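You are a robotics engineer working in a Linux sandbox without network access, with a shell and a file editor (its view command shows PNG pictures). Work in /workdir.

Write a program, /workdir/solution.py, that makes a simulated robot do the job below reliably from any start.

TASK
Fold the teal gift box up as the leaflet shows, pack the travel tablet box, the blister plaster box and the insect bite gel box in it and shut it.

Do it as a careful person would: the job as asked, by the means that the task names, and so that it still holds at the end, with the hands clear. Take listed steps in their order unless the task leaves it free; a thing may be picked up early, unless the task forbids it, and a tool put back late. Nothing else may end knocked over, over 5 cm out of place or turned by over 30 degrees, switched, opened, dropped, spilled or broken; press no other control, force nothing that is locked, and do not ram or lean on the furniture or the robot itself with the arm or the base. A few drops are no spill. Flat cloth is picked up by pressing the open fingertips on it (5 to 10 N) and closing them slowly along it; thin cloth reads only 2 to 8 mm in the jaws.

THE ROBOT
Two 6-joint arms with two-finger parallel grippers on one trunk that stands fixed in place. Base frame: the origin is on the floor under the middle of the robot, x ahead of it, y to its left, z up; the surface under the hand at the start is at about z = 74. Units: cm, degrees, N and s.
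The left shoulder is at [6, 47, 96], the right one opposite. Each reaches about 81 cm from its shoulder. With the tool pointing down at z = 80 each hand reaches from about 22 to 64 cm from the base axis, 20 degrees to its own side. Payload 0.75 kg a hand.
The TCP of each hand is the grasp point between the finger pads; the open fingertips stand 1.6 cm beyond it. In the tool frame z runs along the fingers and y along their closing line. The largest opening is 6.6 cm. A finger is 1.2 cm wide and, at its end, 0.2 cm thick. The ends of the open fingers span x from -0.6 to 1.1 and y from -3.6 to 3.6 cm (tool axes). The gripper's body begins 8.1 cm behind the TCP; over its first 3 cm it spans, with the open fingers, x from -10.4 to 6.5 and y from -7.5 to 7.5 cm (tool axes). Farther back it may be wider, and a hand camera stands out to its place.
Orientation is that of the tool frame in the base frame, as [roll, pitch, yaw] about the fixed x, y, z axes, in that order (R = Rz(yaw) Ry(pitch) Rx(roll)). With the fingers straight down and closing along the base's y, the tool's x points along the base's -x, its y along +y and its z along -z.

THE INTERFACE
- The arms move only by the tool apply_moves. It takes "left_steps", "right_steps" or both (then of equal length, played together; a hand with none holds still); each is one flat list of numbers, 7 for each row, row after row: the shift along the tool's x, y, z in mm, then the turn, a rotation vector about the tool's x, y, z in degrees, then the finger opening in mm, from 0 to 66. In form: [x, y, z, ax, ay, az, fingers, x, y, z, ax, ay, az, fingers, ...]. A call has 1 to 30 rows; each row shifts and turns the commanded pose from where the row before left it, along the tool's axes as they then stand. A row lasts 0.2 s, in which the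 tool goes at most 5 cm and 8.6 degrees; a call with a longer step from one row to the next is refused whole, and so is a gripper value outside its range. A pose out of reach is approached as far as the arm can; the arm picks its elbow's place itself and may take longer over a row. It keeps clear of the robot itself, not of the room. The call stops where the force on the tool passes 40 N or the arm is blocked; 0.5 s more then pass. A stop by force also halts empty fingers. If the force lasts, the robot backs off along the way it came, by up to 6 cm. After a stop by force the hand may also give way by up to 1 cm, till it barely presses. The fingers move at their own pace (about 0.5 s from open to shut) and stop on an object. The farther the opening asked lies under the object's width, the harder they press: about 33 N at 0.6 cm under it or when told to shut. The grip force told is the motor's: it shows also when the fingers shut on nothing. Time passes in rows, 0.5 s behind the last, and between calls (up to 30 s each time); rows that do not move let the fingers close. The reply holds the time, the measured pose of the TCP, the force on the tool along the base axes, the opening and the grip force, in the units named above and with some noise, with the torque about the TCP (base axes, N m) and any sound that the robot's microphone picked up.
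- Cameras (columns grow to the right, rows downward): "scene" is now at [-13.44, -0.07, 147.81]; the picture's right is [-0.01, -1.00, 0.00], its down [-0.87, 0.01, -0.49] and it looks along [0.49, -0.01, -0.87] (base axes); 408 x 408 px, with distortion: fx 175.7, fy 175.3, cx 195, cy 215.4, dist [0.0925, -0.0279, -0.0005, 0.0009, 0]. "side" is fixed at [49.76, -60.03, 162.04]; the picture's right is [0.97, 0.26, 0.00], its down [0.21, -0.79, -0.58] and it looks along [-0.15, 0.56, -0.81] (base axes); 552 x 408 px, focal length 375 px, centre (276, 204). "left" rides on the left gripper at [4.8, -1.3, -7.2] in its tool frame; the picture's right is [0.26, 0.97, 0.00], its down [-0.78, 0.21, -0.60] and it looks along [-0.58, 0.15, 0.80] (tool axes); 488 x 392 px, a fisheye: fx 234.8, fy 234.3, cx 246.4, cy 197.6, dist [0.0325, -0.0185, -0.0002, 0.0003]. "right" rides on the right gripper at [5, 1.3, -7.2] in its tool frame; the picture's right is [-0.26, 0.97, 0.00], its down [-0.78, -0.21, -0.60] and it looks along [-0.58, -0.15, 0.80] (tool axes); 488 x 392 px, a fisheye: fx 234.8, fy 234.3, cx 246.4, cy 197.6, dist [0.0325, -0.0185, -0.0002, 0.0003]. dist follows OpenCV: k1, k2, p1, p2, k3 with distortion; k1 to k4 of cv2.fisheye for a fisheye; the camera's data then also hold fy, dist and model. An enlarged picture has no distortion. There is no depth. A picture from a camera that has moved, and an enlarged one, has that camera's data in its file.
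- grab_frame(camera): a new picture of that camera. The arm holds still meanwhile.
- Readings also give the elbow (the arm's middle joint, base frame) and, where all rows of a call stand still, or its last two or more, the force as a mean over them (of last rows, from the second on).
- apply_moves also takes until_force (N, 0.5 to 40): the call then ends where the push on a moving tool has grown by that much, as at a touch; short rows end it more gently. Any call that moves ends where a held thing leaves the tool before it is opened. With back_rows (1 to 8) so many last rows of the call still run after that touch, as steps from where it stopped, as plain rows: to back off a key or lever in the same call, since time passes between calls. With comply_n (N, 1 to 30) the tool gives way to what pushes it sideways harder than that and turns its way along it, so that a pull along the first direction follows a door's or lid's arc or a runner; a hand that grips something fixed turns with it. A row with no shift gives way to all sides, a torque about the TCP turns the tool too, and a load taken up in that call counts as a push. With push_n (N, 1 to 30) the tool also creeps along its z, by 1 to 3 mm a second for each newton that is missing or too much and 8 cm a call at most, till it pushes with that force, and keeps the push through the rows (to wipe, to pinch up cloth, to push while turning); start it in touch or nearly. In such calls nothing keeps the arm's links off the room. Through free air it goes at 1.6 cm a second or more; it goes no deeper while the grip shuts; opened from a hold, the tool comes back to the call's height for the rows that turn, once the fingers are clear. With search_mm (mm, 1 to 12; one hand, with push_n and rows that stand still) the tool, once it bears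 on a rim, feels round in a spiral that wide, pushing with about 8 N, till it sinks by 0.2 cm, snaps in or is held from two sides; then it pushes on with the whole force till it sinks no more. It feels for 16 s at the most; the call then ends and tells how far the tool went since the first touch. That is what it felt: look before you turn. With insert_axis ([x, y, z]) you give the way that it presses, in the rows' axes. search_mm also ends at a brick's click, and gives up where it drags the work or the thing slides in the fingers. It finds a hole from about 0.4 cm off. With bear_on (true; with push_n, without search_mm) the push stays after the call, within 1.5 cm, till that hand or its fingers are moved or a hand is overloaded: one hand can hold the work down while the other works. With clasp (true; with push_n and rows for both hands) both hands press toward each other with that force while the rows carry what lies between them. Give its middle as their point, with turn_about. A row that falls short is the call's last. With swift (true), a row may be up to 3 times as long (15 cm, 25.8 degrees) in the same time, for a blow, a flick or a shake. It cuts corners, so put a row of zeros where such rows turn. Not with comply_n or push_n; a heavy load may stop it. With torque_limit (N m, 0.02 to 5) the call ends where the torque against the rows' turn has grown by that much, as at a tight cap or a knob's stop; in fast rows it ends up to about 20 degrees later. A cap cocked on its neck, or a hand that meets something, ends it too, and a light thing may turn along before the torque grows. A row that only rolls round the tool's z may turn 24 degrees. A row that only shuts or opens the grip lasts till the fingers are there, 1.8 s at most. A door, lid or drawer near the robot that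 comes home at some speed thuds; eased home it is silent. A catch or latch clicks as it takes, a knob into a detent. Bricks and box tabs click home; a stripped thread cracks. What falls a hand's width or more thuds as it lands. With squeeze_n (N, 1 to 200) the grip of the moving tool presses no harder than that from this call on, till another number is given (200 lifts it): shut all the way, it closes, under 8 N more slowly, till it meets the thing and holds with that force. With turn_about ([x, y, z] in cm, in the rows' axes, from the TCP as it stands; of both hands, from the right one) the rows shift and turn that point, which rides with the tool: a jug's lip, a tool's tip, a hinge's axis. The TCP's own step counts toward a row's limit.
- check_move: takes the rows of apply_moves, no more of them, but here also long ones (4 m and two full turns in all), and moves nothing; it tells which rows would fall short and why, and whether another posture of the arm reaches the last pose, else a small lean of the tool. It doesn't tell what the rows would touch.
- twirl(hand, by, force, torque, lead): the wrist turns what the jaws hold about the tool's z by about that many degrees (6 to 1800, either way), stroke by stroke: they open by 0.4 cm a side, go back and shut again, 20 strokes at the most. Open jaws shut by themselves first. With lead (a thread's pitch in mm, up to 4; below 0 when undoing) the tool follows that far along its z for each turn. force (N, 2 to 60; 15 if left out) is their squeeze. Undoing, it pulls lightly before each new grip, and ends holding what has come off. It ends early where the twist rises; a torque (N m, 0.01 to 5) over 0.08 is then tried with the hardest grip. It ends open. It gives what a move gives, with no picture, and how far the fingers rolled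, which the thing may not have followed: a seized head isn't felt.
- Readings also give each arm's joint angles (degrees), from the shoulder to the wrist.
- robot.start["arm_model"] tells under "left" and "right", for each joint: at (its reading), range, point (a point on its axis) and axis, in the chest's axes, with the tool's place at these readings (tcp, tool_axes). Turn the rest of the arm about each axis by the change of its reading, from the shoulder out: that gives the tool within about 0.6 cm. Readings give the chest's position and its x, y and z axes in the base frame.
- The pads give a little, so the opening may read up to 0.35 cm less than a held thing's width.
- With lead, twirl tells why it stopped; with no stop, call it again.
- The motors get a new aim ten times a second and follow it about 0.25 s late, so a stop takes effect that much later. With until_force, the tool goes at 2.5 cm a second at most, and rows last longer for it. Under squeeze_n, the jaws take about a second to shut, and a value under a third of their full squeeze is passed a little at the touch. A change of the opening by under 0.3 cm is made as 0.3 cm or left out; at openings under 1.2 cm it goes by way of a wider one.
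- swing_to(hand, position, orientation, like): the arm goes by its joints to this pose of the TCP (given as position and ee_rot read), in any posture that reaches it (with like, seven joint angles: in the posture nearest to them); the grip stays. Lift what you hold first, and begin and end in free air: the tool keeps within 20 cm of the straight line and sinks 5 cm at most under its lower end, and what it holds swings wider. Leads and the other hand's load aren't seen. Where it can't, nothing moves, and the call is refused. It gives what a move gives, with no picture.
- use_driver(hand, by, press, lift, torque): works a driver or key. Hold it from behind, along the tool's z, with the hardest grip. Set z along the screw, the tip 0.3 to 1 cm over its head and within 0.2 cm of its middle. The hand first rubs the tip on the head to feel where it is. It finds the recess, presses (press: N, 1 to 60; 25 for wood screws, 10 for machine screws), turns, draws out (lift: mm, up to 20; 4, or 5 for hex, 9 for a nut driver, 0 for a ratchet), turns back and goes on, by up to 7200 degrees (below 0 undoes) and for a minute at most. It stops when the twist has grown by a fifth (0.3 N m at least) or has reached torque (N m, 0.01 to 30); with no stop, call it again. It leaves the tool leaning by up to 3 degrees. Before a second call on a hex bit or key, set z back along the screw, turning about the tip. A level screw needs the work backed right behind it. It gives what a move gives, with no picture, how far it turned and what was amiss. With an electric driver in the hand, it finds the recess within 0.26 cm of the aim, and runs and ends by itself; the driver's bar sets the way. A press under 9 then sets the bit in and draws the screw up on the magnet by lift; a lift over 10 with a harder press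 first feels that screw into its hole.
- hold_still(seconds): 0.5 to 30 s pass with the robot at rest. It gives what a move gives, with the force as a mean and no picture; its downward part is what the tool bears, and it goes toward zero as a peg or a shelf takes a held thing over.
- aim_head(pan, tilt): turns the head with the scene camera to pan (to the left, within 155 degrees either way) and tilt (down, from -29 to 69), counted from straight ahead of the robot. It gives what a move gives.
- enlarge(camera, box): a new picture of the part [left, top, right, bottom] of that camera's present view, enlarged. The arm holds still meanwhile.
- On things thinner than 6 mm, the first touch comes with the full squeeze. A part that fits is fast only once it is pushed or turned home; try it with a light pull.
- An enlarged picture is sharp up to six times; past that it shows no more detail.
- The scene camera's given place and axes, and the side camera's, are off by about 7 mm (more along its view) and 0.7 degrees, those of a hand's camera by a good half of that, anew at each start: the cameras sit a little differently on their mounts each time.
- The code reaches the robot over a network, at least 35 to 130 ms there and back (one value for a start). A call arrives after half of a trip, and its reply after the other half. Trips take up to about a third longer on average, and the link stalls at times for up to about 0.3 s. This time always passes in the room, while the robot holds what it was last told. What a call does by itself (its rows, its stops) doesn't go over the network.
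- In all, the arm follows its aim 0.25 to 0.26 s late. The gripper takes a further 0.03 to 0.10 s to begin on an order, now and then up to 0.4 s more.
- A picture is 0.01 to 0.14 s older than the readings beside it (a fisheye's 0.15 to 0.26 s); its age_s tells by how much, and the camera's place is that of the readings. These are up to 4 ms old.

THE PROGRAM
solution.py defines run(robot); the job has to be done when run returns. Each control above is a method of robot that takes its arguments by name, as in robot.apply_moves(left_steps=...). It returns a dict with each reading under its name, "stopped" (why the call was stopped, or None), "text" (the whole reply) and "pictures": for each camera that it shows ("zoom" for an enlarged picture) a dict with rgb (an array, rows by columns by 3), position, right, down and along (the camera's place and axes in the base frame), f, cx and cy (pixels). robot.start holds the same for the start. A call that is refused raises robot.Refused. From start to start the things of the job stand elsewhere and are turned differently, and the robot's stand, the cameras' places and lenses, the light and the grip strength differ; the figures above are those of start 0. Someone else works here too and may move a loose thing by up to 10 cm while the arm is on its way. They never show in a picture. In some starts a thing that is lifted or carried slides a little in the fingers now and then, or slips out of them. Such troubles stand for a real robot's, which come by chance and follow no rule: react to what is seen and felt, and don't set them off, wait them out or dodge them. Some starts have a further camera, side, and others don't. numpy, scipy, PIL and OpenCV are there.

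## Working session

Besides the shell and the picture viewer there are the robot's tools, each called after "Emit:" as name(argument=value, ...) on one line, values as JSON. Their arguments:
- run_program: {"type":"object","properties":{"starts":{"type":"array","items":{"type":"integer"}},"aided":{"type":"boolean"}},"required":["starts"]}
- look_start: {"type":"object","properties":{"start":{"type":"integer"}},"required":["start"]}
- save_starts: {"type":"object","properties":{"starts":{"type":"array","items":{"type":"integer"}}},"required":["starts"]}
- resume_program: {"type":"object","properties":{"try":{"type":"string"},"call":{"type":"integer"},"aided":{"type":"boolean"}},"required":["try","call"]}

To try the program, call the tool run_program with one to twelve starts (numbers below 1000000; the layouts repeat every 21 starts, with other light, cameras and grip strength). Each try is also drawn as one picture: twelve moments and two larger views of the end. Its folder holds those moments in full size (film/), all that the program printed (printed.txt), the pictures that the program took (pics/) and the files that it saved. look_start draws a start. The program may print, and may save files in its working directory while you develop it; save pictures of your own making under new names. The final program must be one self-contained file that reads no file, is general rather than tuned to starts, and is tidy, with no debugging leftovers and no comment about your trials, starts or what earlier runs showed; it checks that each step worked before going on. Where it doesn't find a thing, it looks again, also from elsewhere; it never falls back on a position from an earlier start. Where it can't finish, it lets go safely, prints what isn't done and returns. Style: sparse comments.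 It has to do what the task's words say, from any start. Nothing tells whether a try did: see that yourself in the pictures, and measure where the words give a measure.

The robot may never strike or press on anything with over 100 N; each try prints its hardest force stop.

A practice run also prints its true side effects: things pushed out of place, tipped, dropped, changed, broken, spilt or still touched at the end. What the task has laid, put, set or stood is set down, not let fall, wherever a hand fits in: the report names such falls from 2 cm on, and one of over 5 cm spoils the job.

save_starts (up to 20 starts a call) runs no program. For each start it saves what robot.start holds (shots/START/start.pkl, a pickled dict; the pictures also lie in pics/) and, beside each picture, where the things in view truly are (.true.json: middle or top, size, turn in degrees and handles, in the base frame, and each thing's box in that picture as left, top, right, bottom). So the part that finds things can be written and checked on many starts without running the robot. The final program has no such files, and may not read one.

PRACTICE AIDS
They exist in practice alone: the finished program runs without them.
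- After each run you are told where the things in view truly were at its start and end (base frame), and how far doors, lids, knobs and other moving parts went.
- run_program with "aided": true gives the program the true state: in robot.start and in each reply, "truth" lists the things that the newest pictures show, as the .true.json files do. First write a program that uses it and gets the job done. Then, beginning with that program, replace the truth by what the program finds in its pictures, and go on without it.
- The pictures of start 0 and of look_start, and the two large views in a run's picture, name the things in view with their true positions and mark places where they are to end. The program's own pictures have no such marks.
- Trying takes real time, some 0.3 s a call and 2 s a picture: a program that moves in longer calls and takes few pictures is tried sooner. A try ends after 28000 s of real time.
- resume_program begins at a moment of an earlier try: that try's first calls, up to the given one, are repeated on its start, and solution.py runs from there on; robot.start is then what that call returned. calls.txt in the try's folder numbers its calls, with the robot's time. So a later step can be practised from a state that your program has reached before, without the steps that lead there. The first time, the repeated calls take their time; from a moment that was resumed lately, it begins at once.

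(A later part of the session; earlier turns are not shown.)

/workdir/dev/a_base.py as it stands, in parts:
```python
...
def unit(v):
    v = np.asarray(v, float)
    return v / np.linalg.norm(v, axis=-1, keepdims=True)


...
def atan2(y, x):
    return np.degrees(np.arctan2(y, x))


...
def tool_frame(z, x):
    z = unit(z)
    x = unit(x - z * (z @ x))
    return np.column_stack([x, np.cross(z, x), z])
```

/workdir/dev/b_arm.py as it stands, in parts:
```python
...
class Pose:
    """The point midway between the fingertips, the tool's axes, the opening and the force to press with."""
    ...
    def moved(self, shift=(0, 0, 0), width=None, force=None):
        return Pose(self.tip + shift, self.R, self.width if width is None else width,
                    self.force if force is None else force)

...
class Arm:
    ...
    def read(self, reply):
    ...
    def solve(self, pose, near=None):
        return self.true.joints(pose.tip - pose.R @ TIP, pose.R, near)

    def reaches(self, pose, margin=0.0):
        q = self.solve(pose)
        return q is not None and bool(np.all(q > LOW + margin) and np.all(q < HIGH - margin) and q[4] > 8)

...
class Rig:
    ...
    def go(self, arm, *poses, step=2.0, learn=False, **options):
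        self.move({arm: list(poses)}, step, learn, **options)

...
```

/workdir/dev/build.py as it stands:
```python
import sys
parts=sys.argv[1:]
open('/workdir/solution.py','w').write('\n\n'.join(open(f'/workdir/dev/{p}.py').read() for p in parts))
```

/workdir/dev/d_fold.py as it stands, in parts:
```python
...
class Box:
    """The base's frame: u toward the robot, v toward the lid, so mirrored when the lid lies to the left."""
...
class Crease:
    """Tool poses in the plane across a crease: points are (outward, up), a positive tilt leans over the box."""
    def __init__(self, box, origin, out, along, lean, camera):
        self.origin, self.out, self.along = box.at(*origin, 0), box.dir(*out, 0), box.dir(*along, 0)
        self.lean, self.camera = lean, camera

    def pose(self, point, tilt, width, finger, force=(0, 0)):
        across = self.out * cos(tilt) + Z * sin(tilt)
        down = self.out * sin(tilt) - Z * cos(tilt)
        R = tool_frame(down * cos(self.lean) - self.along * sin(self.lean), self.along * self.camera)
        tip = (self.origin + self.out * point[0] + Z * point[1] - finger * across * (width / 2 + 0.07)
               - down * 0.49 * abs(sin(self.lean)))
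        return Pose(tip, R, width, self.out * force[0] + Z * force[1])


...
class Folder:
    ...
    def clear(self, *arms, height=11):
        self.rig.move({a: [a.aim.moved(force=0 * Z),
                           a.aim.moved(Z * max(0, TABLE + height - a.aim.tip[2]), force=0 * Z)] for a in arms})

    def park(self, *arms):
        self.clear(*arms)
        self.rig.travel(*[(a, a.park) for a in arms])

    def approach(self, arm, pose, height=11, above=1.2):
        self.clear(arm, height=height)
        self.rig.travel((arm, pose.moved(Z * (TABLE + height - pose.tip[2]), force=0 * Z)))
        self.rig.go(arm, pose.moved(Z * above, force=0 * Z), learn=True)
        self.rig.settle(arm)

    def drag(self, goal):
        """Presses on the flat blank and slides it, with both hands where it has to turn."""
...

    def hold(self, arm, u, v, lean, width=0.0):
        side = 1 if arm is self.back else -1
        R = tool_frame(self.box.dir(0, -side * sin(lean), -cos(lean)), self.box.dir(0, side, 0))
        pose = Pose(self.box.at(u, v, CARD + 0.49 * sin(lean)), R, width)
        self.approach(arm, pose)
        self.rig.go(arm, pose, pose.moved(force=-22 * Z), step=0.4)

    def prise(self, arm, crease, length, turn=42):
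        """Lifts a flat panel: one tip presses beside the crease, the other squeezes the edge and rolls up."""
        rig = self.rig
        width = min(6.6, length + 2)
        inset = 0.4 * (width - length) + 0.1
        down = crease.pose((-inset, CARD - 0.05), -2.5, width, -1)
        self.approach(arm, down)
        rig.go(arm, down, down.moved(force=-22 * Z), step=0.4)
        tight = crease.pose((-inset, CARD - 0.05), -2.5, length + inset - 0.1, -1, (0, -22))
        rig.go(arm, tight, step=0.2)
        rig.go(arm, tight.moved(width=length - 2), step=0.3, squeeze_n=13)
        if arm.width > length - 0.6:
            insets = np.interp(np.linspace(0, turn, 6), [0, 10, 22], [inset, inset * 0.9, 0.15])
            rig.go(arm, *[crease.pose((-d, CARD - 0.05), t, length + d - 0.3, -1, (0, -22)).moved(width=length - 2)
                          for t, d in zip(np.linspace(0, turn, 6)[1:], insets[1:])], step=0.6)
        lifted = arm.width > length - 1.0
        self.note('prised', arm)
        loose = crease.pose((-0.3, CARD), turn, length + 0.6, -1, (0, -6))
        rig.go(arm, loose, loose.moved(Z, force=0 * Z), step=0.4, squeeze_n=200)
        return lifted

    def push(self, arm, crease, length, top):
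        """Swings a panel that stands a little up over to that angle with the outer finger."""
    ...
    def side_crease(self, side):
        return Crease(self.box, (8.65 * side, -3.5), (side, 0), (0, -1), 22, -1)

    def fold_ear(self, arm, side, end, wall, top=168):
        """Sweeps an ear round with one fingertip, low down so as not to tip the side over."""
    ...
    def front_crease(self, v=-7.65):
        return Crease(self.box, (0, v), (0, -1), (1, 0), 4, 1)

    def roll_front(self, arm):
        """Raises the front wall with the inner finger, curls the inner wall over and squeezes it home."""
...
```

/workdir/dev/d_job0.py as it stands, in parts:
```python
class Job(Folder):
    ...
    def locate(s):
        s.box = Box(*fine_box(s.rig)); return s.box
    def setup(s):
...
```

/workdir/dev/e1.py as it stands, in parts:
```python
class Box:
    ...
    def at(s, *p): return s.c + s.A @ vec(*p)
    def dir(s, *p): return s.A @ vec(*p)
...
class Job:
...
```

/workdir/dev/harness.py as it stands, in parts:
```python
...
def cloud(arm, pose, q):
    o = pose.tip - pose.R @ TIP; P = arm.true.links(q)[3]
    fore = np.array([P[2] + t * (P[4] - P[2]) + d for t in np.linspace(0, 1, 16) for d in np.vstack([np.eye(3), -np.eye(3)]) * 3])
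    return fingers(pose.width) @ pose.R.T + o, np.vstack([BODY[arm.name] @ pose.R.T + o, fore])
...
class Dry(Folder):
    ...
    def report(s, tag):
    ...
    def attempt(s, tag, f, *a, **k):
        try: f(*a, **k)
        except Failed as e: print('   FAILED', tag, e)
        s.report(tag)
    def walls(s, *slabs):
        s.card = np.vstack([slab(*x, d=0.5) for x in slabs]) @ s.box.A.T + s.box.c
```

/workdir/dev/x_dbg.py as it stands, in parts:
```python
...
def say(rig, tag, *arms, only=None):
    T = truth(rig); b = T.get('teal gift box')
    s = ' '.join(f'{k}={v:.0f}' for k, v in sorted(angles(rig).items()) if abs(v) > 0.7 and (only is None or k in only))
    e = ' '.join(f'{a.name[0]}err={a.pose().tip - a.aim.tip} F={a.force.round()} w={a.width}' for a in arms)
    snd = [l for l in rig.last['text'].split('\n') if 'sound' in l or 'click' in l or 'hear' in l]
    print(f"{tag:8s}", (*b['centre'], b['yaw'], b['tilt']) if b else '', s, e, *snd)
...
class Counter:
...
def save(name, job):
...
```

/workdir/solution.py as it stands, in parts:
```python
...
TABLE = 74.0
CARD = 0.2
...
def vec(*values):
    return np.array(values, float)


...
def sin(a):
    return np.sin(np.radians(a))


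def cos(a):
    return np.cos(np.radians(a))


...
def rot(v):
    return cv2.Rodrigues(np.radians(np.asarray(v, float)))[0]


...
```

```bash
cd /workdir && for r in 018 019 020; do echo == $r; awk '/^def run/,0' runs/${r}_start2/solution.py; tail -n 14 runs/${r}_start2/printed.txt; done; grep -n "def hold" -A14 runs/020_start2/solution.py
```

```text
== 018
def run(robot):
    job = load('016_start2/lifted', robot)
    rig, box, F, B = job.rig, job.box, job.front, job.back
    box.place(true_box(rig)[0], box.yaw)
    def tool(C, t, w, f=0, v=0.0, lean=17):
        z = vec(sin(t), 0, -cos(t)) * cos(lean) - Y * sin(lean)
        return box.pose(vec(8.65 + C[0], v, C[1]) + Z * 0.5 * sin(lean), z, (0, 1, 0), w).moved(force=-f * Z)
    fork = lambda t, r, w, f=0: tool((-r * sin(t), 0.1 + r * cos(t)), t, w, f)
    def where():
        p = B.pose(); c, yaw = true_box(rig); y = p.R[:, 1] * np.sign(p.R[:, 1] @ box.dir(1, 0, 0)) * (p.width / 2 + 0.07)
        low = Z * 0.5 * abs(p.R[2, 0])
        return ' '.join(str((box.A.T @ (p.tip - low + s * y - c) - vec(8.65, 0, 0))[[0, 2]]) for s in (-1, 1)) + f' w={p.width} g={rig.last[B.name + "_gripper_force"]}'
    S = lambda tag: say(rig, tag + ' ' + where(), B, only=['RS'])
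    for t in range(-40, 46, 10): print(t, B.solve(fork(t, 2.3, 0)))
    rig.go(B, B.aim.moved(8 * Z)); rig.swing(B, tool((3, 9), 0, 6.6))
    rig.go(B, tool((3.0, 3.0), -20, 6.6), tool((3.2, 2.2), -35, 6.0), fork(-35, 2.3, 5.6), step=0.7); S('placed')
    rig.go(B, fork(-35, 2.3, 0), fork(-35, 2.3, 0), squeeze_n=200); S('shut')
    keep('shut', rig.look(B.name)['rgb'])
    for top in (0, 20, 42):
        rig.go(B, *[fork(t, 2.2, 0, 3) for t in np.linspace(-35 if top == 0 else -20, top, 6)], step=0.8); S(f'roll {top}')
        if top == 42: save('over', job)
        rig.go(B, *[fork(t, 2.2, 0, 3) for t in np.linspace(top, -45 + top * 0.6, 5)], step=0.8); S('back')
        rig.go(B, B.aim.moved(width=3.0, force=0 * Z)); S('rest')
        rig.go(B, fork(-45 + top * 0.6, 2.2, 0))
    rig.go(B, *[fork(t, 2.2, 0, 3) for t in np.linspace(-20, 42, 6)], step=0.8); S(f'roll')
    outer = lambda a, t, w, f=0, r=3.2: tool((r * cos(a) + 0.1 * sin(a) - w / 2 * cos(t), 0.1 + r * sin(a) - 0.1 * cos(a) - w / 2 * sin(t)), t, w, f)
    rig.go(B, outer(130, 42, 2.0, 2, 2.6), outer(135, 25, 4.0, 3, 2.8), step=0.5); S('open')
    for a, t in ((145, 12), (160, 5), (177, 0)):
        rig.go(B, outer(a, t, 6.0, 6, 2.8), step=0.5); S(f'press {a}')
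    keep('flat', rig.look(B.name)['rgb'])
    rig.go(B, *[outer(a, 0, 6.6, 0, 3.0) for a in (160, 140, 120, 100, 80, 60)], step=0.8); S('rest')
    rig.take(robot.hold_still(seconds=20)); S('wait')
  File "solution.py", line 537, in run
    rig.go(B, *[fork(t, 2.2, 0, 3) for t in np.linspace(-35 if top == 0 else -20, top, 6)], step=0.8); S(f'roll {top}')
    ~~~~~~^^^^^^^^^^^^^^^^^^^^^^^^^^^^^^^^^^^^^^^^^^^^^^^^^^^^^^^^^^^^^^^^^^^^^^^^^^^^^^^^^^^^^^^^^^^
  File "solution.py", line 255, in go
    self.move({arm: list(poses)}, step, learn, **options)
    ~~~~~~~~~^^^^^^^^^^^^^^^^^^^^^^^^^^^^^^^^^^^^^^^^^^^^
  File "solution.py", line 240, in move
    plans = {arm: arm.commands(run) for arm, run in runs.items()}
                  ~~~~~~~~~~~~^^^^^
  File "solution.py", line 175, in commands
    raise Failed('a pose is out of reach of the %s arm' % self.name)
<run_path>.Failed: a pose is out of reach of the right arm
== 019
def run(robot):
    job = load('016_start2/lifted', robot)
    rig, box, F, B = job.rig, job.box, job.front, job.back
    box.place(true_box(rig)[0], box.yaw)
    def tool(C, t, w, f=0, v=3.0):
        lean = 22 + 0.15 * t
        z = vec(sin(t), 0, -cos(t)) * cos(lean) - Y * sin(lean)
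        return box.pose(vec(8.65 + C[0], v, C[1]) + Z * 0.5 * sin(lean), z, (0, 1, 0), w).moved(force=-f * Z)
    fork = lambda t, r, w, f=0: tool((-r * sin(t), 0.1 + r * cos(t)), t, w, f)
    out = lambda O, t, w, f=0: tool((O[0] - (w / 2 + 0.07) * cos(t), O[1] - (w / 2 + 0.07) * sin(t)), t, w, f)
    def where():
        p = B.pose(); c, yaw = true_box(rig); y = p.R[:, 1] * np.sign(p.R[:, 1] @ box.dir(1, 0, 0)) * (p.width / 2 + 0.07)
        low = Z * 0.5 * abs(p.R[2, 0])
        return ' '.join(str((box.A.T @ (p.tip - low + s * y - c) - vec(8.65, 0, 0))[[0, 2]]) for s in (-1, 1)) + f' w={p.width} g={rig.last[B.name + "_gripper_force"]}'
    S = lambda tag: say(rig, tag + ' ' + where(), B, only=['RS'])
    for t in range(-30, 46, 10): print(t, B.solve(fork(t, 2.3, 0)))
    rig.go(B, B.aim.moved(8 * Z)); rig.swing(B, tool((3, 9), 0, 6.6))
    rig.go(B, out((6.0, 2.0), -25, 2.8)); rig.settle(B)
    rig.go(B, out((4.9, 0.25), -25, 2.8), out((3.7, 0.15), -25, 2.8), step=0.4); S('placed')
    rig.go(B, out((3.7, 0.15), -25, 1.8), step=0.3, squeeze_n=200); S('narrow')
    keep('narrow', rig.look(B.name)['rgb'])
    rig.go(B, out((3.4, 0.9), -25, 1.0, 2), out((2.6, 1.8), -25, 0.0, 3), fork(-20, 3.0, 0, 3), step=0.3); S('shut')
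    keep('shut', rig.look(B.name)['rgb'])
    save('pinched', job)
    for top in (0, 20, 35):
        rig.go(B, *[fork(t, 2.8, 0, 5) for t in np.linspace(-20, top, 6)], step=0.8); S(f'roll {top}')
        rig.go(B, *[fork(t, 2.6, 0, 3) for t in np.linspace(top, -22, 5)], step=0.8); S('back')
        rig.go(B, B.aim.moved(width=2.5, force=0 * Z)); S('rest')
        rig.go(B, fork(-22, 2.3, 2.5), fork(-22, 2.3, 0))
    rig.go(B, *[fork(t, 2.3, 0, 5) for t in np.linspace(-20, 35, 6)], step=0.8); S(f'roll')
    save('over', job)
    outer = lambda a, t, w, f=0, r=3.2: out((r * cos(a) + 0.1 * sin(a), 0.1 + r * sin(a) - 0.1 * cos(a)), t, w, f)
    rig.go(B, outer(128, 35, 2.0, 2, 2.6), outer(135, 25, 4.0, 3, 2.8), step=0.5); S('open')
    for a, t in ((145, 12), (160, 5), (177, 0)):
        rig.go(B, outer(a, t, 6.0, 6, 2.8), step=0.5); S(f'press {a}')
    keep('flat', rig.look(B.name)['rgb'])
    rig.go(B, *[outer(a, 0, 6.6, 0, 3.0) for a in (160, 140, 120, 100, 80, 60)], step=0.8); S('rest')
    rig.take(robot.hold_still(seconds=20)); S('wait')
Traceback (most recent call last):
  File "solution.py", line 543, in run
    rig.go(B, *[fork(t, 2.8, 0, 5) for t in np.linspace(-20, top, 6)], step=0.8); S(f'roll {top}')
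    ~~~~~~^^^^^^^^^^^^^^^^^^^^^^^^^^^^^^^^^^^^^^^^^^^^^^^^^^^^^^^^^^^^^^^^^^^^^^
  File "solution.py", line 255, in go
    self.move({arm: list(poses)}, step, learn, **options)
    ~~~~~~~~~^^^^^^^^^^^^^^^^^^^^^^^^^^^^^^^^^^^^^^^^^^^^
  File "solution.py", line 248, in move
    raise Failed('a move was stopped: ' + reply['stopped'])
<run_path>.Failed: a move was stopped: stopped in row 28 (right hand): the held thing left the tool; the commanded pose is now the measured one
== 020
def run(robot):
    job = load('016_start2/lifted', robot)
    rig, box, F, B = job.rig, job.box, job.front, job.back
    box.place(true_box(rig)[0], box.yaw)
    def tool(C, t, w, f=(0, 0), v=3.5):
        lean = 22
        z = vec(sin(t), 0, -cos(t)) * cos(lean) - Y * sin(lean)
        return box.pose(vec(8.65 + C[0], v, C[1]) + Z * 0.5 * sin(lean), z, (0, -1, 0), w).moved(force=box.dir(f[0], 0, f[1]))
    out = lambda O, t, w=6.6, f=(0, 0): tool((O[0] - (w / 2 + 0.07) * cos(t), O[1] - (w / 2 + 0.07) * sin(t)), t, w, f)
    def where():
        p = B.pose(); c, yaw = true_box(rig); y = p.R[:, 1] * np.sign(p.R[:, 1] @ box.dir(1, 0, 0)) * (p.width / 2 + 0.07)
        low = Z * 0.5 * abs(p.R[2, 0])
        return str((box.A.T @ (p.tip - low + y - c) - vec(8.65, 0, 0))[[0, 2]])
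    S = lambda tag: say(rig, tag + ' ' + where(), B, only=['RS'])
    rig.go(B, out((5.5, 1.0), -8))
    hold = lambda h, f=0: box.pose((-3.5, -1.5, h), (0, sin(42), -cos(42)), (0, -1, 0), 6.6).moved(force=-f * Z)
    rig.go(F, hold(14).moved(box.dir(0, -10, 0))); rig.go(F, hold(5), hold(1.5)); rig.settle(F); rig.go(F, hold(0.5), hold(0.5, 24), step=0.4); say(rig, 'hold', F)
    save('held', job)
    def arc(a, f=5.0, t=-8):
        h = np.interp(a, [16, 40, 75], [1.2, 1.3, 1.9]); s = 7 - t
        if a < 90 - s: O = (4.8 * cos(a) - h * sin(s), 0.1 + 4.8 * sin(a) - h * cos(s))
        else: O = (2.9 * cos(a) + 0.1 * sin(a), 0.1 + 2.9 * sin(a) - 0.1 * cos(a))
        g = max(a, 50)
        return out(O, np.interp(a, [90, 150], [t, 0]), 6.6, (-f * sin(g), f * cos(g)))
    rig.go(B, out((4.8, 0.2), -8), arc(16, 0), arc(16, 4), step=0.3); S('touch')
    last = 16
    for a in (25, 35, 50, 65, 80, 95):
        rig.go(B, *[arc(b, 6) for b in np.linspace(last, a, 4)], step=0.4); S(f'arc {a}'); last = a
    keep('95', rig.look(B.name)['rgb'])
    for top in (95, 120, 150, 177):
        rig.go(B, *[arc(b, 8) for b in np.linspace(last, top, 10)], step=0.7); S(f'top {top}')
        keep(f'{top}', rig.look(B.name)['rgb'])
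        last = 0.5 * top - 20
        rig.go(B, *[arc(b, 0) for b in np.linspace(top, last, 8)], step=1); S(f'rest')
    rig.take(robot.hold_still(seconds=20)); S('wait')
    save('done', job)
arc 50 [2.67 2.35] ([46.7, -2.8, 74.1], -172.0, 0) RS=52 rerr=[-0.01  0.2   0.02] F=[-16. -11.   5.]
arc 65 [1.44 2.85] ([46.7, -2.8, 74.1], -172.0, 0) RS=69 rerr=[0.09 0.27 0.11] F=[-15. -10.   4.]
arc 80 [0.52 3.1 ] ([46.7, -2.8, 74.1], -172.0, 0) RS=81 rerr=[0.03 0.25 0.19] F=[-16.  -9.   4.]
arc 95 [-0.19  3.15] ([46.7, -2.8, 74.1], -172.0, 0) RS=94 rerr=[-0.02  0.23  0.18] F=[-16.  -9.   5.]
top 95 [-0.34  3.15] ([46.7, -2.8, 74.1], -172.0, 0) RS=98 rerr=[0.14 0.23 0.17] F=[-12.  -6.   6.]
rest [3.91 1.09] ([46.7, -2.8, 74.1], -172.0, 0) RS=53 rerr=[-0.   -0.05 -0.04] F=[3. 2. 4.]
top 120 [-1.78  2.78] ([46.7, -2.8, 74.1], -172.0, 0) RS=126 rerr=[0.38 0.12 0.16] F=[-14. -10.   7.]
rest [3.36 1.91] ([46.7, -2.8, 74.1], -172.0, 0) RS=64 rerr=[-0.06 -0.04 -0.02] F=[ 8.  8. -6.]
top 150 [-2.49  2.23] ([46.7, -2.7, 74.1], -172.0, 0) RS=142 rerr=[0.02 0.   0.61] F=[-15. -11.  14.]
rest [2.36 2.4 ] ([46.7, -2.7, 74.1], -172.0, 0) RS=74 rerr=[-0.03 -0.05 -0.14] F=[11. 11. -6.]
top 177 [-2.68  1.85] ([46.8, -2.7, 74.1], -172.0, 0) RS=149 rerr=[-0.13  0.16  1.49] F=[-20. -17.  27.]
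rest [1.33 2.73] ([46.8, -2.7, 74.1], -172.0, 0) RS=82 rerr=[ 0.05  0.01 -0.13] F=[11. 10. -7.]
wait [1.35 2.74] ([46.8, -2.7, 74.1], -172.0, 0) RS=82 rerr=[ 0.02 -0.01 -0.12] F=[11. 11. -6.]
CHECKPOINT done call 66
```

```bash
cd /workdir && cat > dev/h3.py <<'EOF'
exec(open('/workdir/dev/harness.py').read())
import itertools
def swept(j, arm, f, *a, **k):
    j.rig.log=[]
    try: f(*a, **k)
    except Failed as e: print('FAILED', e)
    P=np.vstack([np.vstack(cloud(arm, at[arm], q[arm])) for at,q,m in j.rig.log if arm in m and at[arm].tip[2] < TABLE+9])
    return np.unique(np.round(P*3)/3,axis=0)
def scan(j, arm, P, spots, side):
    T=cKDTree(P); W=cKDTree(j.card); res=[]
    for (u,v),lean,az,roll in itertools.product(spots,(25,33,42,50),(0,20,40),(0,90,180,270)):
        h=j.box.dir(sin(az), side*cos(az),0); z=-h*sin(lean)-Z*cos(lean)
        R=tool_frame(z,h)@rot(Z*roll)
        pose=Pose(j.box.at(u,v,0.5),R,6.6 if roll in (0,180) else 0)
        if not arm.reaches(pose,3): continue
        q=arm.solve(pose); f,b=cloud(arm,pose,q)
        low=b[:,2].min()-TABLE
        res.append((min(T.query(np.vstack([f,b]))[0].min(),9),low,W.query(b)[0].min(),W.query(f)[0].min(),(u,v),lean,az,roll,q[4]))
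    res=[r for r in res if r[1]>1.5 and r[2]>1.2 and r[3]>0.6 and r[8]>14]
    for r in sorted(res,reverse=True)[:8]: print('   gap %.1f low %.1f body-card %.1f f-card %.1f'%r[:4], r[4:8], 'q5 %.0f'%r[8])
j = Dry((43, 7), 180); F, B = j.front, j.back
sides=(((-9.2, -8.8), (-13, 12.7), (0, 4.8)),((9.2, 8.8), (-13, 12.7), (0, 4.8)))
j.walls(*sides)
for lean in (12,22):
  j.side_crease=lambda side: Crease(j.box, (8.65 * side, -3.5), (side, 0), (0, -1), lean, -1)
  P=np.vstack([swept(j,F,j.prise,F,j.side_crease(s),4.8,30) for s in (1,-1)]+[swept(j,F,j.push,F,j.side_crease(s),4.8,145) for s in (1,-1)])
  print('sides',lean); scan(j,B,P,[(0,3),(0,5)],1)
P=np.vstack([swept(j,F,j.fold_ear,F,s,-1,80) for s in (1,-1)])
print('front ears'); scan(j,B,P,[(0,3),(0,5)],1)
j.walls(((-9.2, -8.8), (-7.3, 12.7), (0, 4.8)), ((9.2, 8.8), (-7.3, 12.7), (0, 4.8)), ((3, 9), (-8, -7), (0, 5)), ((-3, -9), (-8, -7), (0, 5)))
P=np.vstack([swept(j,B,j.fold_ear,B,s,1,80) for s in (1,-1)])
print('back ears'); scan(j,F,P,[(0,0),(0,-1.5),(0,-3)],-1)
j.walls(((-9.2, -8.8), (-7.3, 7.3), (0, 4.8)), ((9.2, 8.8), (-7.3, 7.3), (0, 4.8)), ((3.3, 9), (8, 7), (0, 5)), ((-3.3, -9), (8, 7), (0, 5)))
P=np.vstack([swept(j,F,j.prise,F,j.front_crease(-12.45),5.2,30), swept(j,F,j.roll_front,F)])
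print('front'); scan(j,B,P,[(0,0),(0,1.5),(0,3),(0,9),(0,11)],1)
EOF
time python3 dev/h3.py
```

```text
FAILED a pose is out of reach of the left armTraceback (most recent call last):
  File "/workdir/dev/h3.py", line 26, in <module>
    P=np.vstack([swept(j,F,j.prise,F,j.side_crease(s),4.8,30) for s in (1,-1)]+[swept(j,F,j.push,F,j.side_crease(s),4.8,145) for s in (1,-1)])
                                                                                ~~~~~^^^^^^^^^^^^^^^^^^^^^^^^^^^^^^^^^^^^^^^
  File "/workdir/dev/h3.py", line 7, in swept
    P=np.vstack([np.vstack(cloud(arm, at[arm], q[arm])) for at,q,m in j.rig.log if arm in m and at[arm].tip[2] < TABLE+9])
    return _nx.concatenate(arrs, 0, dtype=dtype, casting=casting)
           ~~~~~~~~~~~~~~~^^^^^^^^^^^^^^^^^^^^^^^^^^^^^^^^^^^^^^^
ValueError: need at least one array to concatenate

real	0m0.951s
user	0m1.031s
sys	0m0.071s
```

```bash
cd /workdir && python3 - <<'EOF'
s=open('dev/h3.py').read()
s=s[:s.index('j = Dry((43, 7), 180)')]+'''
j = Dry((44, -8), 180); F, B = j.front, j.back
sides=(((-9.2, -8.8), (-13, 12.7), (0, 4.8)),((9.2, 8.8), (-13, 12.7), (0, 4.8)))
j.walls(*sides)
for s,lean in ((-1,28),(1,12),(1,18)):
  P=swept(j,B,j.push,B,Crease(j.box, (8.65 * s, 4.5), (s, 0), (0, 1), lean, -1),4.8,145); j.report('push')
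  print('sides',s,lean); scan(j,F,P,[(0,-2),(0,-4)],-1)
P=np.vstack([swept(j,B,j.fold_ear,B,s,1,80) for s in (1,-1)]); j.report('ear')
print('back ears'); scan(j,F,P,[(0,-2),(0,-4)],-1)
j = Dry((44, 3), 180); F, B = j.front, j.back
j.walls(((-9.2, -8.8), (7.3, -12.7), (0, 4.8)), ((9.2, 8.8), (7.3, -12.7), (0, 4.8)), ((3.3, 9), (8, 7), (0, 5)), ((-3.3, -9), (8, 7), (0, 5)))
P=np.vstack([swept(j,F,j.fold_ear,F,s,-1,80) for s in (1,-1)]); j.report('ear')
print('front ears'); scan(j,B,P,[(0,0),(0,1.5),(0,3)],1)
j.walls(((-9.2, -8.8), (-7.3, 7.3), (0, 4.8)), ((9.2, 8.8), (-7.3, 7.3), (0, 4.8)), ((3.3, 9), (8, 7), (0, 5)), ((-3.3, -9), (8, 7), (0, 5)))
for u,lean in ((0,4),(2,15),(4,15)):
  j.front_crease=lambda v=-7.65: Crease(j.box, (u, v), (0, -1), (1, 0), lean, 1)
  P=swept(j,F,j.roll_front,F); j.report('roll')
  print('front',u,lean); scan(j,B,P,[(0,0),(0,1.5),(0,3),(-2,0),(-2,1.5),(-2,3)],1)
'''
open('dev/h3.py','w').write(s)
EOF
time python3 dev/h3.py
```

```text
push           15s | r q2<61 q4[11,37] q5[47,70] q6[50,106] | hands 99.0 low 4.4 body-card 3.6 finger-card 0.0
sides -1 28
   gap 8.0 low 2.7 body-card 1.5 f-card 4.5 ((0, -4), 42, 20, 270) q5 18
   gap 8.0 low 2.7 body-card 2.1 f-card 3.5 ((0, -4), 42, 20, 90) q5 16
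   gap 7.9 low 2.7 body-card 2.1 f-card 6.0 ((0, -4), 42, 0, 270) q5 37
   gap 7.3 low 2.9 body-card 2.5 f-card 1.2 ((0, -4), 33, 20, 180) q5 26
   gap 6.8 low 2.5 body-card 1.6 f-card 1.2 ((0, -4), 42, 20, 0) q5 17
   gap 6.7 low 2.9 body-card 2.8 f-card 3.0 ((0, -4), 33, 0, 180) q5 41
   gap 6.6 low 4.6 body-card 2.4 f-card 5.1 ((0, -4), 33, 20, 270) q5 28
   gap 6.6 low 4.6 body-card 2.7 f-card 4.1 ((0, -4), 33, 20, 90) q5 26
push           12s | r q2<37 q4[3,29] q5[24,45] q6[105,138] | hands 99.0 low 8.3 body-card 4.8 finger-card 0.0
sides 1 12
   gap 5.3 low 2.7 body-card 2.1 f-card 6.0 ((0, -4), 42, 0, 270) q5 37
   gap 4.5 low 2.7 body-card 1.5 f-card 4.5 ((0, -4), 42, 20, 270) q5 18
   gap 4.3 low 2.7 body-card 2.1 f-card 3.5 ((0, -4), 42, 20, 90) q5 16
   gap 3.9 low 2.9 body-card 2.8 f-card 3.0 ((0, -4), 33, 0, 180) q5 41
   gap 3.6 low 2.9 body-card 2.5 f-card 1.2 ((0, -4), 33, 20, 180) q5 26
   gap 3.3 low 4.6 body-card 3.4 f-card 6.0 ((0, -4), 33, 0, 270) q5 42
   gap 3.3 low 4.6 body-card 2.9 f-card 6.0 ((0, -4), 33, 0, 90) q5 40
   gap 3.3 low 2.7 body-card 2.1 f-card 6.0 ((0, -2), 42, 0, 270) q5 38
push           11s | r q2<34 q4[8,22] q5[17,34] q6[112,129] | hands 99.0 low 6.9 body-card 4.5 finger-card 0.0
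sides 1 18
   gap 6.3 low 2.7 body-card 2.1 f-card 6.0 ((0, -4), 42, 0, 270) q5 37
   gap 5.5 low 2.7 body-card 1.5 f-card 4.5 ((0, -4), 42, 20, 270) q5 18
   gap 5.3 low 2.7 body-card 2.1 f-card 3.5 ((0, -4), 42, 20, 90) q5 16
   gap 5.0 low 2.9 body-card 2.8 f-card 3.0 ((0, -4), 33, 0, 180) q5 41
   gap 4.7 low 2.9 body-card 2.5 f-card 1.2 ((0, -4), 33, 20, 180) q5 26
   gap 4.3 low 4.6 body-card 3.4 f-card 6.0 ((0, -4), 33, 0, 270) q5 42
   gap 4.3 low 4.6 body-card 2.9 f-card 6.0 ((0, -4), 33, 0, 90) q5 40
   gap 4.3 low 2.7 body-card 2.1 f-card 6.0 ((0, -2), 42, 0, 270) q5 38
ear            31s | r q2<50 q4[23,31] q5[37,64] q6[95,107] | hands 99.0 low 7.1 body-card 5.6 finger-card 0.1
back ears
   gap 6.0 low 2.7 body-card 2.1 f-card 6.0 ((0, -4), 42, 0, 270) q5 37
   gap 5.4 low 2.9 body-card 2.8 f-card 3.0 ((0, -4), 33, 0, 180) q5 41
   gap 5.3 low 2.9 body-card 2.5 f-card 1.2 ((0, -4), 33, 20, 180) q5 26
   gap 5.3 low 2.7 body-card 1.5 f-card 4.5 ((0, -4), 42, 20, 270) q5 18
   gap 5.0 low 2.7 body-card 2.1 f-card 3.5 ((0, -4), 42, 20, 90) q5 16
   gap 4.4 low 5.1 body-card 3.4 f-card 1.6 ((0, -4), 25, 20, 180) q5 39
   gap 4.3 low 5.1 body-card 3.7 f-card 3.0 ((0, -4), 25, 0, 180) q5 49
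   gap 4.1 low 4.6 body-card 3.4 f-card 6.0 ((0, -4), 33, 0, 270) q5 42
ear            33s | l q2<54 q4[21,28] q5[39,66] q6[102,115] | hands 99.0 low 7.1 body-card 5.6 finger-card 0.1
front ears
   gap 1.3 low 5.1 body-card 3.3 f-card 1.6 ((0, 0), 25, 0, 180) q5 47
   gap 0.8 low 6.1 body-card 1.3 f-card 1.4 ((0, 1.5), 25, 40, 90) q5 33
   gap 0.7 low 6.1 body-card 2.4 f-card 1.5 ((0, 1.5), 25, 20, 90) q5 37
   gap 0.7 low 4.6 body-card 1.8 f-card 1.1 ((0, 0), 33, 0, 90) q5 41
   gap 0.5 low 6.1 body-card 2.7 f-card 0.8 ((0, 1.5), 25, 0, 90) q5 47
   gap 0.2 low 6.1 body-card 1.3 f-card 0.8 ((0, 1.5), 25, 0, 270) q5 45
   gap 0.2 low 6.1 body-card 1.7 f-card 2.7 ((0, 0), 25, 20, 90) q5 39
   gap 0.2 low 5.3 body-card 1.3 f-card 1.3 ((0, 1.5), 25, 0, 0) q5 47
roll           37s | l q2<52 q4[-10,70] q5[34,71] q6[-40,113] | hands 99.0 low 3.1 body-card 5.0 finger-card 3.2
front 0 4
   gap 0.2 low 4.6 body-card 2.1 f-card 0.6 ((-2, 3), 33, 20, 270) q5 25
   gap 0.2 low 6.1 body-card 1.8 f-card 1.5 ((-2, 3), 25, 40, 270) q5 33
   gap 0.2 low 6.1 body-card 1.4 f-card 2.0 ((-2, 0), 25, 0, 270) q5 51
   gap 0.2 low 4.6 body-card 1.3 f-card 0.6 ((-2, 3), 33, 40, 90) q5 19
   gap 0.2 low 5.1 body-card 3.3 f-card 1.0 ((-2, 0), 25, 0, 180) q5 51
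   gap 0.1 low 5.3 body-card 1.3 f-card 1.0 ((-2, 1.5), 25, 0, 0) q5 51
   gap 0.1 low 6.1 body-card 1.9 f-card 1.4 ((0, 1.5), 25, 20, 270) q5 36
   gap 0.1 low 6.1 body-card 1.3 f-card 1.4 ((0, 1.5), 25, 40, 90) q5 33
roll           36s | l q2<52 q4[-21,104] q5[16,82] q6[-70,62] | hands 99.0 low 2.6 body-card 3.2 finger-card 4.2
front 2 15
   gap 0.3 low 6.1 body-card 1.3 f-card 0.6 ((-2, 1.5), 25, 0, 270) q5 49
   gap 0.3 low 4.6 body-card 2.1 f-card 0.6 ((-2, 3), 33, 20, 270) q5 25
   gap 0.2 low 5.1 body-card 3.3 f-card 1.0 ((-2, 0), 25, 0, 180) q5 51
   gap 0.2 low 6.1 body-card 2.7 f-card 0.6 ((-2, 1.5), 25, 0, 90) q5 51
   gap 0.2 low 4.6 body-card 1.3 f-card 0.6 ((-2, 3), 33, 40, 90) q5 19
   gap 0.2 low 6.1 body-card 1.3 f-card 2.2 ((-2, 0), 25, 20, 270) q5 41
   gap 0.2 low 6.1 body-card 2.3 f-card 1.0 ((-2, 3), 25, 20, 270) q5 37
   gap 0.2 low 4.6 body-card 1.3 f-card 1.0 ((-2, 1.5), 33, 20, 270) q5 27
roll           36s | l q2<45 q4[-22,111] q5[14,69] q6[-76,65] | hands 99.0 low 2.6 body-card 3.2 finger-card 2.4
front 4 15
   gap 1.3 low 4.6 body-card 2.1 f-card 0.6 ((-2, 3), 33, 20, 270) q5 25
   gap 1.0 low 6.1 body-card 1.3 f-card 0.6 ((-2, 1.5), 25, 0, 270) q5 49
   gap 0.7 low 5.1 body-card 3.3 f-card 1.0 ((-2, 0), 25, 0, 180) q5 51
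   gap 0.5 low 5.1 body-card 3.3 f-card 1.6 ((0, 0), 25, 0, 180) q5 47
   gap 0.5 low 6.1 body-card 1.4 f-card 2.0 ((-2, 0), 25, 0, 270) q5 51
   gap 0.4 low 4.6 body-card 1.6 f-card 1.0 ((-2, 0), 33, 0, 90) q5 45
   gap 0.3 low 6.1 body-card 2.3 f-card 1.0 ((-2, 3), 25, 20, 270) q5 37
   gap 0.3 low 4.6 body-card 1.3 f-card 0.6 ((-2, 3), 33, 40, 90) q5 19
real	0m14.173s
user	0m13.621s
sys	0m0.230s
```

```bash
cd /workdir && python3 - <<'EOF'
s=open('dev/h3.py').read()
s=s.replace("6.6 if roll in (0,180) else 0","0").replace("r[1]>1.5 and r[2]>1.2 and r[3]>0.6","r[1]>1.5 and r[2]>0.6 and r[3]>0.1").replace("(25,33,42,50),(0,20,40)","(33,38,42,46),(0,10)")
s=s[:s.index('j = Dry((44, -8), 180)')]+'''
j = Dry((44, 3), 180); F, B = j.front, j.back
j.walls(((-9.2, -8.8), (7.3, -12.7), (0, 4.8)), ((9.2, 8.8), (7.3, -12.7), (0, 4.8)), ((3.3, 9), (8, 7), (0, 5)), ((-3.3, -9), (8, 7), (0, 5)))
P=np.vstack([swept(j,F,j.fold_ear,F,s,-1,80) for s in (1,-1)]); j.report('ear')
print('front ears'); scan(j,B,P,[(0,3),(0,4),(0,5)],1)
j.walls(((-9.2, -8.8), (-7.3, 7.3), (0, 4.8)), ((9.2, 8.8), (-7.3, 7.3), (0, 4.8)), ((3.3, 9), (8, 7), (0, 5)), ((-3.3, -9), (8, 7), (0, 5)))
for u,lean in ((0,4),(1.5,10)):
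  j.front_crease=lambda v=-7.65: Crease(j.box, (u, v), (0, -1), (1, 0), lean, 1)
  j.roll_front(F)
  P=swept(j,F,j.roll_front,F); 
  print([ (j.box.A.T@(at[F].tip-j.box.c)).round(1).tolist()+[round(atan2(*(j.box.A.T@at[F].R[:,2])[1:]*[-1,-1]))] for at,q,m in j.rig.log[-36::3]])
  j.report('roll')
  print('front',u,lean); scan(j,B,P,[(0,3),(0,4),(0,5)],1)
'''
open('dev/h3.py','w').write(s)
EOF
time python3 dev/h3.py
```

```text
ear            33s | l q2<54 q4[21,28] q5[39,66] q6[102,115] | hands 99.0 low 7.1 body-card 5.6 finger-card 0.1
front ears
   gap 7.8 low 1.8 body-card 2.8 f-card 0.8 ((0, 5), 46, 0, 90) q5 37
   gap 7.8 low 1.8 body-card 2.8 f-card 0.8 ((0, 5), 46, 0, 270) q5 36
   gap 7.4 low 1.8 body-card 2.1 f-card 1.0 ((0, 5), 46, 10, 90) q5 28
   gap 7.3 low 1.8 body-card 3.3 f-card 0.2 ((0, 5), 46, 10, 270) q5 27
   gap 7.0 low 1.6 body-card 3.9 f-card 0.8 ((0, 5), 38, 0, 180) q5 36
   gap 7.0 low 2.7 body-card 2.7 f-card 0.7 ((0, 5), 42, 0, 90) q5 36
   gap 6.9 low 1.6 body-card 3.4 f-card 0.4 ((0, 5), 38, 10, 180) q5 27
   gap 6.8 low 1.8 body-card 2.1 f-card 0.6 ((0, 4), 46, 0, 90) q5 37
[[0.0, -11.1, 5.1, -38], [0.0, -9.6, 4.6, -38], [0.0, -8.4, 4.2, -38], [0.0, -7.2, 4.4, -33], [0.0, -6.5, 4.1, -24], [0.0, -6.2, 3.6, -18], [0.0, -6.4, 3.0, -13], [0.0, -6.7, 2.5, -7], [0.0, -7.1, 2.3, 4], [0.0, -7.2, 2.3, 10], [0.0, -7.2, 2.3, 10], [0.0, -7.2, 2.3, 10]]
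roll           73s | l q2<52 q4[-10,70] q5[34,82] q6[-40,51] | hands 99.0 low 3.1 body-card 5.0 finger-card 7.0
front 0 4
   gap 4.4 low 1.8 body-card 2.8 f-card 0.8 ((0, 5), 46, 0, 270) q5 36
   gap 4.4 low 1.8 body-card 2.8 f-card 0.8 ((0, 5), 46, 0, 90) q5 37
   gap 4.1 low 1.8 body-card 2.1 f-card 1.0 ((0, 5), 46, 10, 90) q5 28
   gap 4.0 low 1.8 body-card 3.3 f-card 0.2 ((0, 5), 46, 10, 270) q5 27
   gap 3.6 low 2.7 body-card 2.7 f-card 0.7 ((0, 5), 42, 0, 90) q5 36
   gap 3.4 low 1.8 body-card 2.1 f-card 0.6 ((0, 4), 46, 0, 270) q5 36
   gap 3.4 low 1.8 body-card 2.1 f-card 0.6 ((0, 4), 46, 0, 90) q5 37
   gap 3.3 low 1.6 body-card 3.9 f-card 0.8 ((0, 5), 38, 0, 180) q5 36
[[1.5, -11.1, 5.2, -38], [1.5, -9.6, 4.6, -38], [1.5, -8.4, 4.3, -38], [1.5, -7.2, 4.4, -33], [1.5, -6.5, 4.1, -24], [1.5, -6.2, 3.6, -18], [1.5, -6.4, 3.1, -13], [1.5, -6.7, 2.6, -7], [1.5, -7.0, 2.4, 4], [1.5, -7.2, 2.3, 10], [1.5, -7.2, 2.3, 10], [1.5, -7.2, 2.3, 10]]
roll           72s | l q2<48 q4[-16,87] q5[23,74] q6[-55,57] | hands 99.0 low 2.9 body-card 3.8 finger-card 5.1
front 1.5 10
   gap 4.4 low 1.8 body-card 2.8 f-card 0.8 ((0, 5), 46, 0, 270) q5 36
   gap 4.4 low 1.8 body-card 2.8 f-card 0.8 ((0, 5), 46, 0, 90) q5 37
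   gap 4.1 low 1.8 body-card 2.1 f-card 1.0 ((0, 5), 46, 10, 90) q5 28
   gap 4.0 low 1.8 body-card 3.3 f-card 0.2 ((0, 5), 46, 10, 270) q5 27
   gap 3.6 low 2.7 body-card 2.7 f-card 0.7 ((0, 5), 42, 0, 90) q5 36
   gap 3.4 low 1.8 body-card 2.1 f-card 0.6 ((0, 4), 46, 0, 270) q5 36
   gap 3.4 low 1.8 body-card 2.1 f-card 0.6 ((0, 4), 46, 0, 90) q5 37
   gap 3.3 low 1.6 body-card 3.9 f-card 0.8 ((0, 5), 38, 0, 180) q5 36
real	0m5.028s
user	0m4.197s
sys	0m0.183s
```

```bash
cd /workdir && python3 - <<'EOF'
s=open('dev/d_fold.py').read()
s=s.replace('''        self.lean, self.camera = lean, camera

    def pose(self, point, tilt, width, finger, force=(0, 0)):
        across''','''        self.lean, self.camera = np.broadcast_to(lean, 2), camera

    def pose(self, point, tilt, width, finger, force=(0, 0)):
        lean = np.interp(tilt, [0, 32], self.lean)
        across''').replace("cos(self.lean) - self.along * sin(self.lean)","cos(lean) - self.along * sin(lean)").replace("abs(sin(self.lean))","abs(sin(lean))")
s=s.replace('''    def hold(self, arm, u, v, lean, width=0.0):
        side = 1 if arm is self.back else -1
        R = tool_frame(self.box.dir(0, -side * sin(lean), -cos(lean)), self.box.dir(0, side, 0))
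        pose = Pose(self.box.at(u, v, CARD + 0.49 * sin(lean)), R, width)
        self.approach(arm, pose)
        self.rig.go(arm, pose, pose.moved(force=-22 * Z), step=0.4)
''','''    def hold(self, arm, v, lean=42, u=0):
        side = 1 if arm is self.back else -1
        R = tool_frame(self.box.dir(0, -side * sin(lean), -cos(lean)), self.box.dir(1, 0, 0))
        pose = Pose(self.box.at(u, v, CARD + 0.1), R, 0)
        self.approach(arm, pose)
        self.rig.go(arm, pose, pose.moved(force=-22 * Z), step=0.4)

    def slide(self, arm, centre):
        """Moves the box along with the hand that holds it."""
        shift = vec(*centre, TABLE) - self.box.c
        force = -12 * Z + 4 * unit(shift)
        self.rig.go(arm, arm.aim.moved(force=force), arm.aim.moved(shift, force=force),
                    arm.aim.moved(shift, force=-22 * Z), step=0.8)
        self.box = Box(centre, self.box.yaw)
''')
s=s.replace("def prise(self, arm, crease, length, turn=42):","def prise(self, arm, crease, length, turn=36):")
s=s.replace("return Crease(self.box, (8.65 * side, -3.5), (side, 0), (0, -1), 22, -1)","return Crease(self.box, (8.65 * side, 4.0), (side, 0), (0, 1), 16 if side > 0 else (27, 9), -1)")
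open('dev/d_fold.py','w').write(s)
EOF
cat > dev/h1.py <<'EOF'
exec(open('/workdir/dev/harness.py').read())
for c in ((42, -6), (45, -8)):
    j = Dry(c, 180); F, B = j.front, j.back; print(c)
    j.attempt('hold', j.hold, F, -2.5)
    for side in (-1, 1):
        j.attempt('prise', j.prise, B, j.side_crease(side), 4.8); j.attempt('push', j.push, B, j.side_crease(side), 4.8, 145)
        j.walls(((-9.2, -8.8), (-13, 12.7), (0, 4.8)))
    j.walls(((-9.2, -8.8), (-13, 7.3), (0, 4.8)), ((9.2, 8.8), (-13, 7.3), (0, 4.8)))
    for side in (-1, 1): j.attempt('b ear', j.fold_ear, B, side, 1, 80)
    j.attempt('park', j.park, F)
    j.attempt('hold', j.hold, B, 4); j.slide(B, (c[0], 3))
    j.walls(((-9.2, -8.8), (-7.3, 7.3), (0, 4.8)), ((9.2, 8.8), (-7.3, 7.3), (0, 4.8)), ((3.4, 9), (8, 7), (0, 5)), ((-3.4, -9), (8, 7), (0, 5)))
    j.report('slide')
    for side in (-1, 1): j.attempt('f ear', j.fold_ear, F, side, -1, 80)
    j.walls(((-9.2, -8.8), (-7.3, 7.3), (0, 4.8)), ((9.2, 8.8), (-7.3, 7.3), (0, 4.8)), ((3, 9), (-8, -7), (0, 5)), ((-3, -9), (-8, -7), (0, 5)))
    j.attempt('prise', j.prise, F, j.front_crease(-12.45), 5.2); j.attempt('roll', j.roll_front, F)
EOF
python3 dev/h1.py
```

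```text
(42, -6)
hold           11s | l q2<54 q4[0,58] q5[34,68] q6[-0,25] | hands 99.0 low 2.6 body-card 86.9 finger-card 85.2
   FAILED prise a pose is out of reach of the right arm
prise          13s | r q2<57 q4[0,31] q5[53,68] q6[25,110] | hands 8.7 low 4.3 body-card 95.4 finger-card 90.0
push           11s | r q2<59 q4[30,36] q5[45,66] q6[100,108] | hands 5.8 low 4.6 body-card 94.0 finger-card 87.8
prise          20s | r q2<47 q4[12,37] q5[24,73] q6[106,133] | hands 4.7 low 4.3 body-card 6.3 finger-card 0.1
push           12s | r q2<36 q4[8,32] q5[20,56] q6[116,137] | hands 3.9 low 7.4 body-card 8.3 finger-card 7.1
b ear          17s | r q2<48 q4[8,30] q5[30,61] q6[97,132] | hands 4.7 low 7.1 body-card 6.2 finger-card 0.1
b ear          15s | r q2<37 q4[24,44] q5[24,52] q6[90,111] | hands 4.6 low 7.1 body-card 6.2 finger-card 0.2
park            7s | l q2<54 q4[0,58] q5[34,68] q6[-0,25] | hands 8.0 low 2.6 body-card 2.0 finger-card 6.0
hold           11s | r q2<42 q4[25,73] q5[35,44] q6[-29,111] | hands 99.0 low 2.6 body-card 3.9 finger-card 3.2
slide           4s | r q2<49 q4[65,73] q5[34,37] q6[-29,-11] | hands 99.0 low 2.6 body-card 2.0 finger-card 0.7
f ear          17s | l q2<51 q4[0,28] q5[42,68] q6[25,114] | hands 6.6 low 7.1 body-card 6.2 finger-card 0.2
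f ear          15s | l q2<40 q4[23,40] q5[24,53] q6[97,116] | hands 6.1 low 7.1 body-card 6.2 finger-card 0.2
prise          21s | l q2<57 q4[-25,29] q5[36,90] q6[39,115] | hands 6.5 low 5.1 body-card 0.9 finger-card 0.1
roll           37s | l q2<55 q4[-26,74] q5[31,98] q6[-44,55] | hands 2.7 low 3.1 body-card 2.2 finger-card 0.7
(45, -8)
hold           11s | l q2<60 q4[0,50] q5[39,68] q6[10,25] | hands 99.0 low 2.6 body-card 88.1 finger-card 86.8
prise          21s | r q2<61 q4[-46,30] q5[21,70] q6[25,167] | hands 3.4 low 4.3 body-card 91.2 finger-card 91.6
push           13s | r q2<65 q4[2,34] q5[32,73] q6[99,122] | hands 5.5 low 4.6 body-card 95.7 finger-card 89.5
prise          20s | r q2<49 q4[14,35] q5[26,76] q6[104,127] | hands 4.7 low 4.3 body-card 6.3 finger-card 0.1
push           12s | r q2<38 q4[12,30] q5[21,59] q6[113,128] | hands 3.9 low 7.4 body-card 8.3 finger-card 7.1
b ear          17s | r q2<52 q4[10,29] q5[31,65] q6[95,126] | hands 4.7 low 7.1 body-card 6.2 finger-card 0.1
b ear          15s | r q2<39 q4[24,42] q5[27,55] q6[87,106] | hands 4.6 low 7.1 body-card 6.2 finger-card 0.2
park            7s | l q2<60 q4[0,50] q5[39,68] q6[10,25] | hands 8.0 low 2.6 body-card 2.0 finger-card 6.0
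hold           11s | r q2<44 q4[25,68] q5[38,47] q6[-27,107] | hands 99.0 low 2.6 body-card 3.9 finger-card 3.2
slide           5s | r q2<53 q4[59,68] q5[37,40] q6[-27,-6] | hands 99.0 low 2.6 body-card 2.0 finger-card 0.7
f ear          17s | l q2<56 q4[0,26] q5[46,68] q6[25,115] | hands 6.6 low 7.1 body-card 6.2 finger-card 0.2
f ear          15s | l q2<44 q4[22,37] q5[28,57] q6[98,115] | hands 6.1 low 7.1 body-card 6.2 finger-card 0.2
prise          21s | l q2<62 q4[-26,27] q5[40,93] q6[37,114] | hands 6.5 low 5.1 body-card 0.9 finger-card 0.1
roll           37s | l q2<60 q4[-27,68] q5[35,101] q6[-38,51] | hands 2.7 low 3.1 body-card 2.2 finger-card 0.7
```

```bash
cd /workdir && sed -i 's/(27, 9), -1)/(27, 13), -1)/; s/turn=36/turn=33/' dev/d_fold.py && python3 dev/h1.py | grep -E "FAIL|prise|^\(" ; cat > dev/e2.py <<'EOF'
def run(robot):
    job = Job(Counter(robot)); rig = job.rig
    job.setup(); F, B = job.front, job.back
    save('calibrated', job)
    say(rig, 'before')
    flip = job.box.flip
    goal = Box((43, -7 * flip), 90 + 90 * flip)
    job.drag(goal); job.locate(); say(rig, 'dragged')
    save('dragged', job)
    job.hold(F, -2.5); say(rig, 'held', F); job.locate()
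    save('held', job)
    for side in (-1, 1):
        job.prise(B, job.side_crease(side), 4.8); say(rig, 'rest')
        job.push(B, job.side_crease(side), 4.8, 147); say(rig, 'rest')
        job.locate()
    save('sides', job)
    for side in (-1, 1):
        job.fold_ear(B, side, 1, 80); say(rig, 'rest')
    job.park(B); job.park(F); say(rig, 'parked'); job.locate()
    save('backears', job)
    job.hold(B, 4); job.slide(B, (43, 3 * flip)); say(rig, 'slid', B); job.locate()
    for side in (-1, 1):
        job.fold_ear(F, side, -1, 80); say(rig, 'rest')
    job.clear(F); job.locate()
    save('ears', job)
EOF
python3 dev/build.py a_base b_arm c_see x_dbg d_fold d_job0 e2
```

```text
(42, -6)
prise          21s | r q2<57 q4[-39,31] q5[17,68] q6[25,162] | hands 4.1 low 4.3 body-card 90.3 finger-card 90.0
prise          20s | r q2<46 q4[12,36] q5[24,69] q6[106,133] | hands 4.7 low 4.8 body-card 6.4 finger-card 0.1
prise          21s | l q2<55 q4[-24,29] q5[36,86] q6[39,115] | hands 7.0 low 5.6 body-card 1.2 finger-card 0.1
(45, -8)
prise          21s | r q2<61 q4[-30,30] q5[17,70] q6[25,151] | hands 4.1 low 4.3 body-card 91.9 finger-card 91.9
prise          20s | r q2<49 q4[14,34] q5[26,73] q6[104,127] | hands 4.7 low 4.8 body-card 6.4 finger-card 0.1
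prise          21s | l q2<59 q4[-25,27] q5[40,89] q6[37,114] | hands 7.0 low 5.6 body-card 1.2 finger-card 0.1
```

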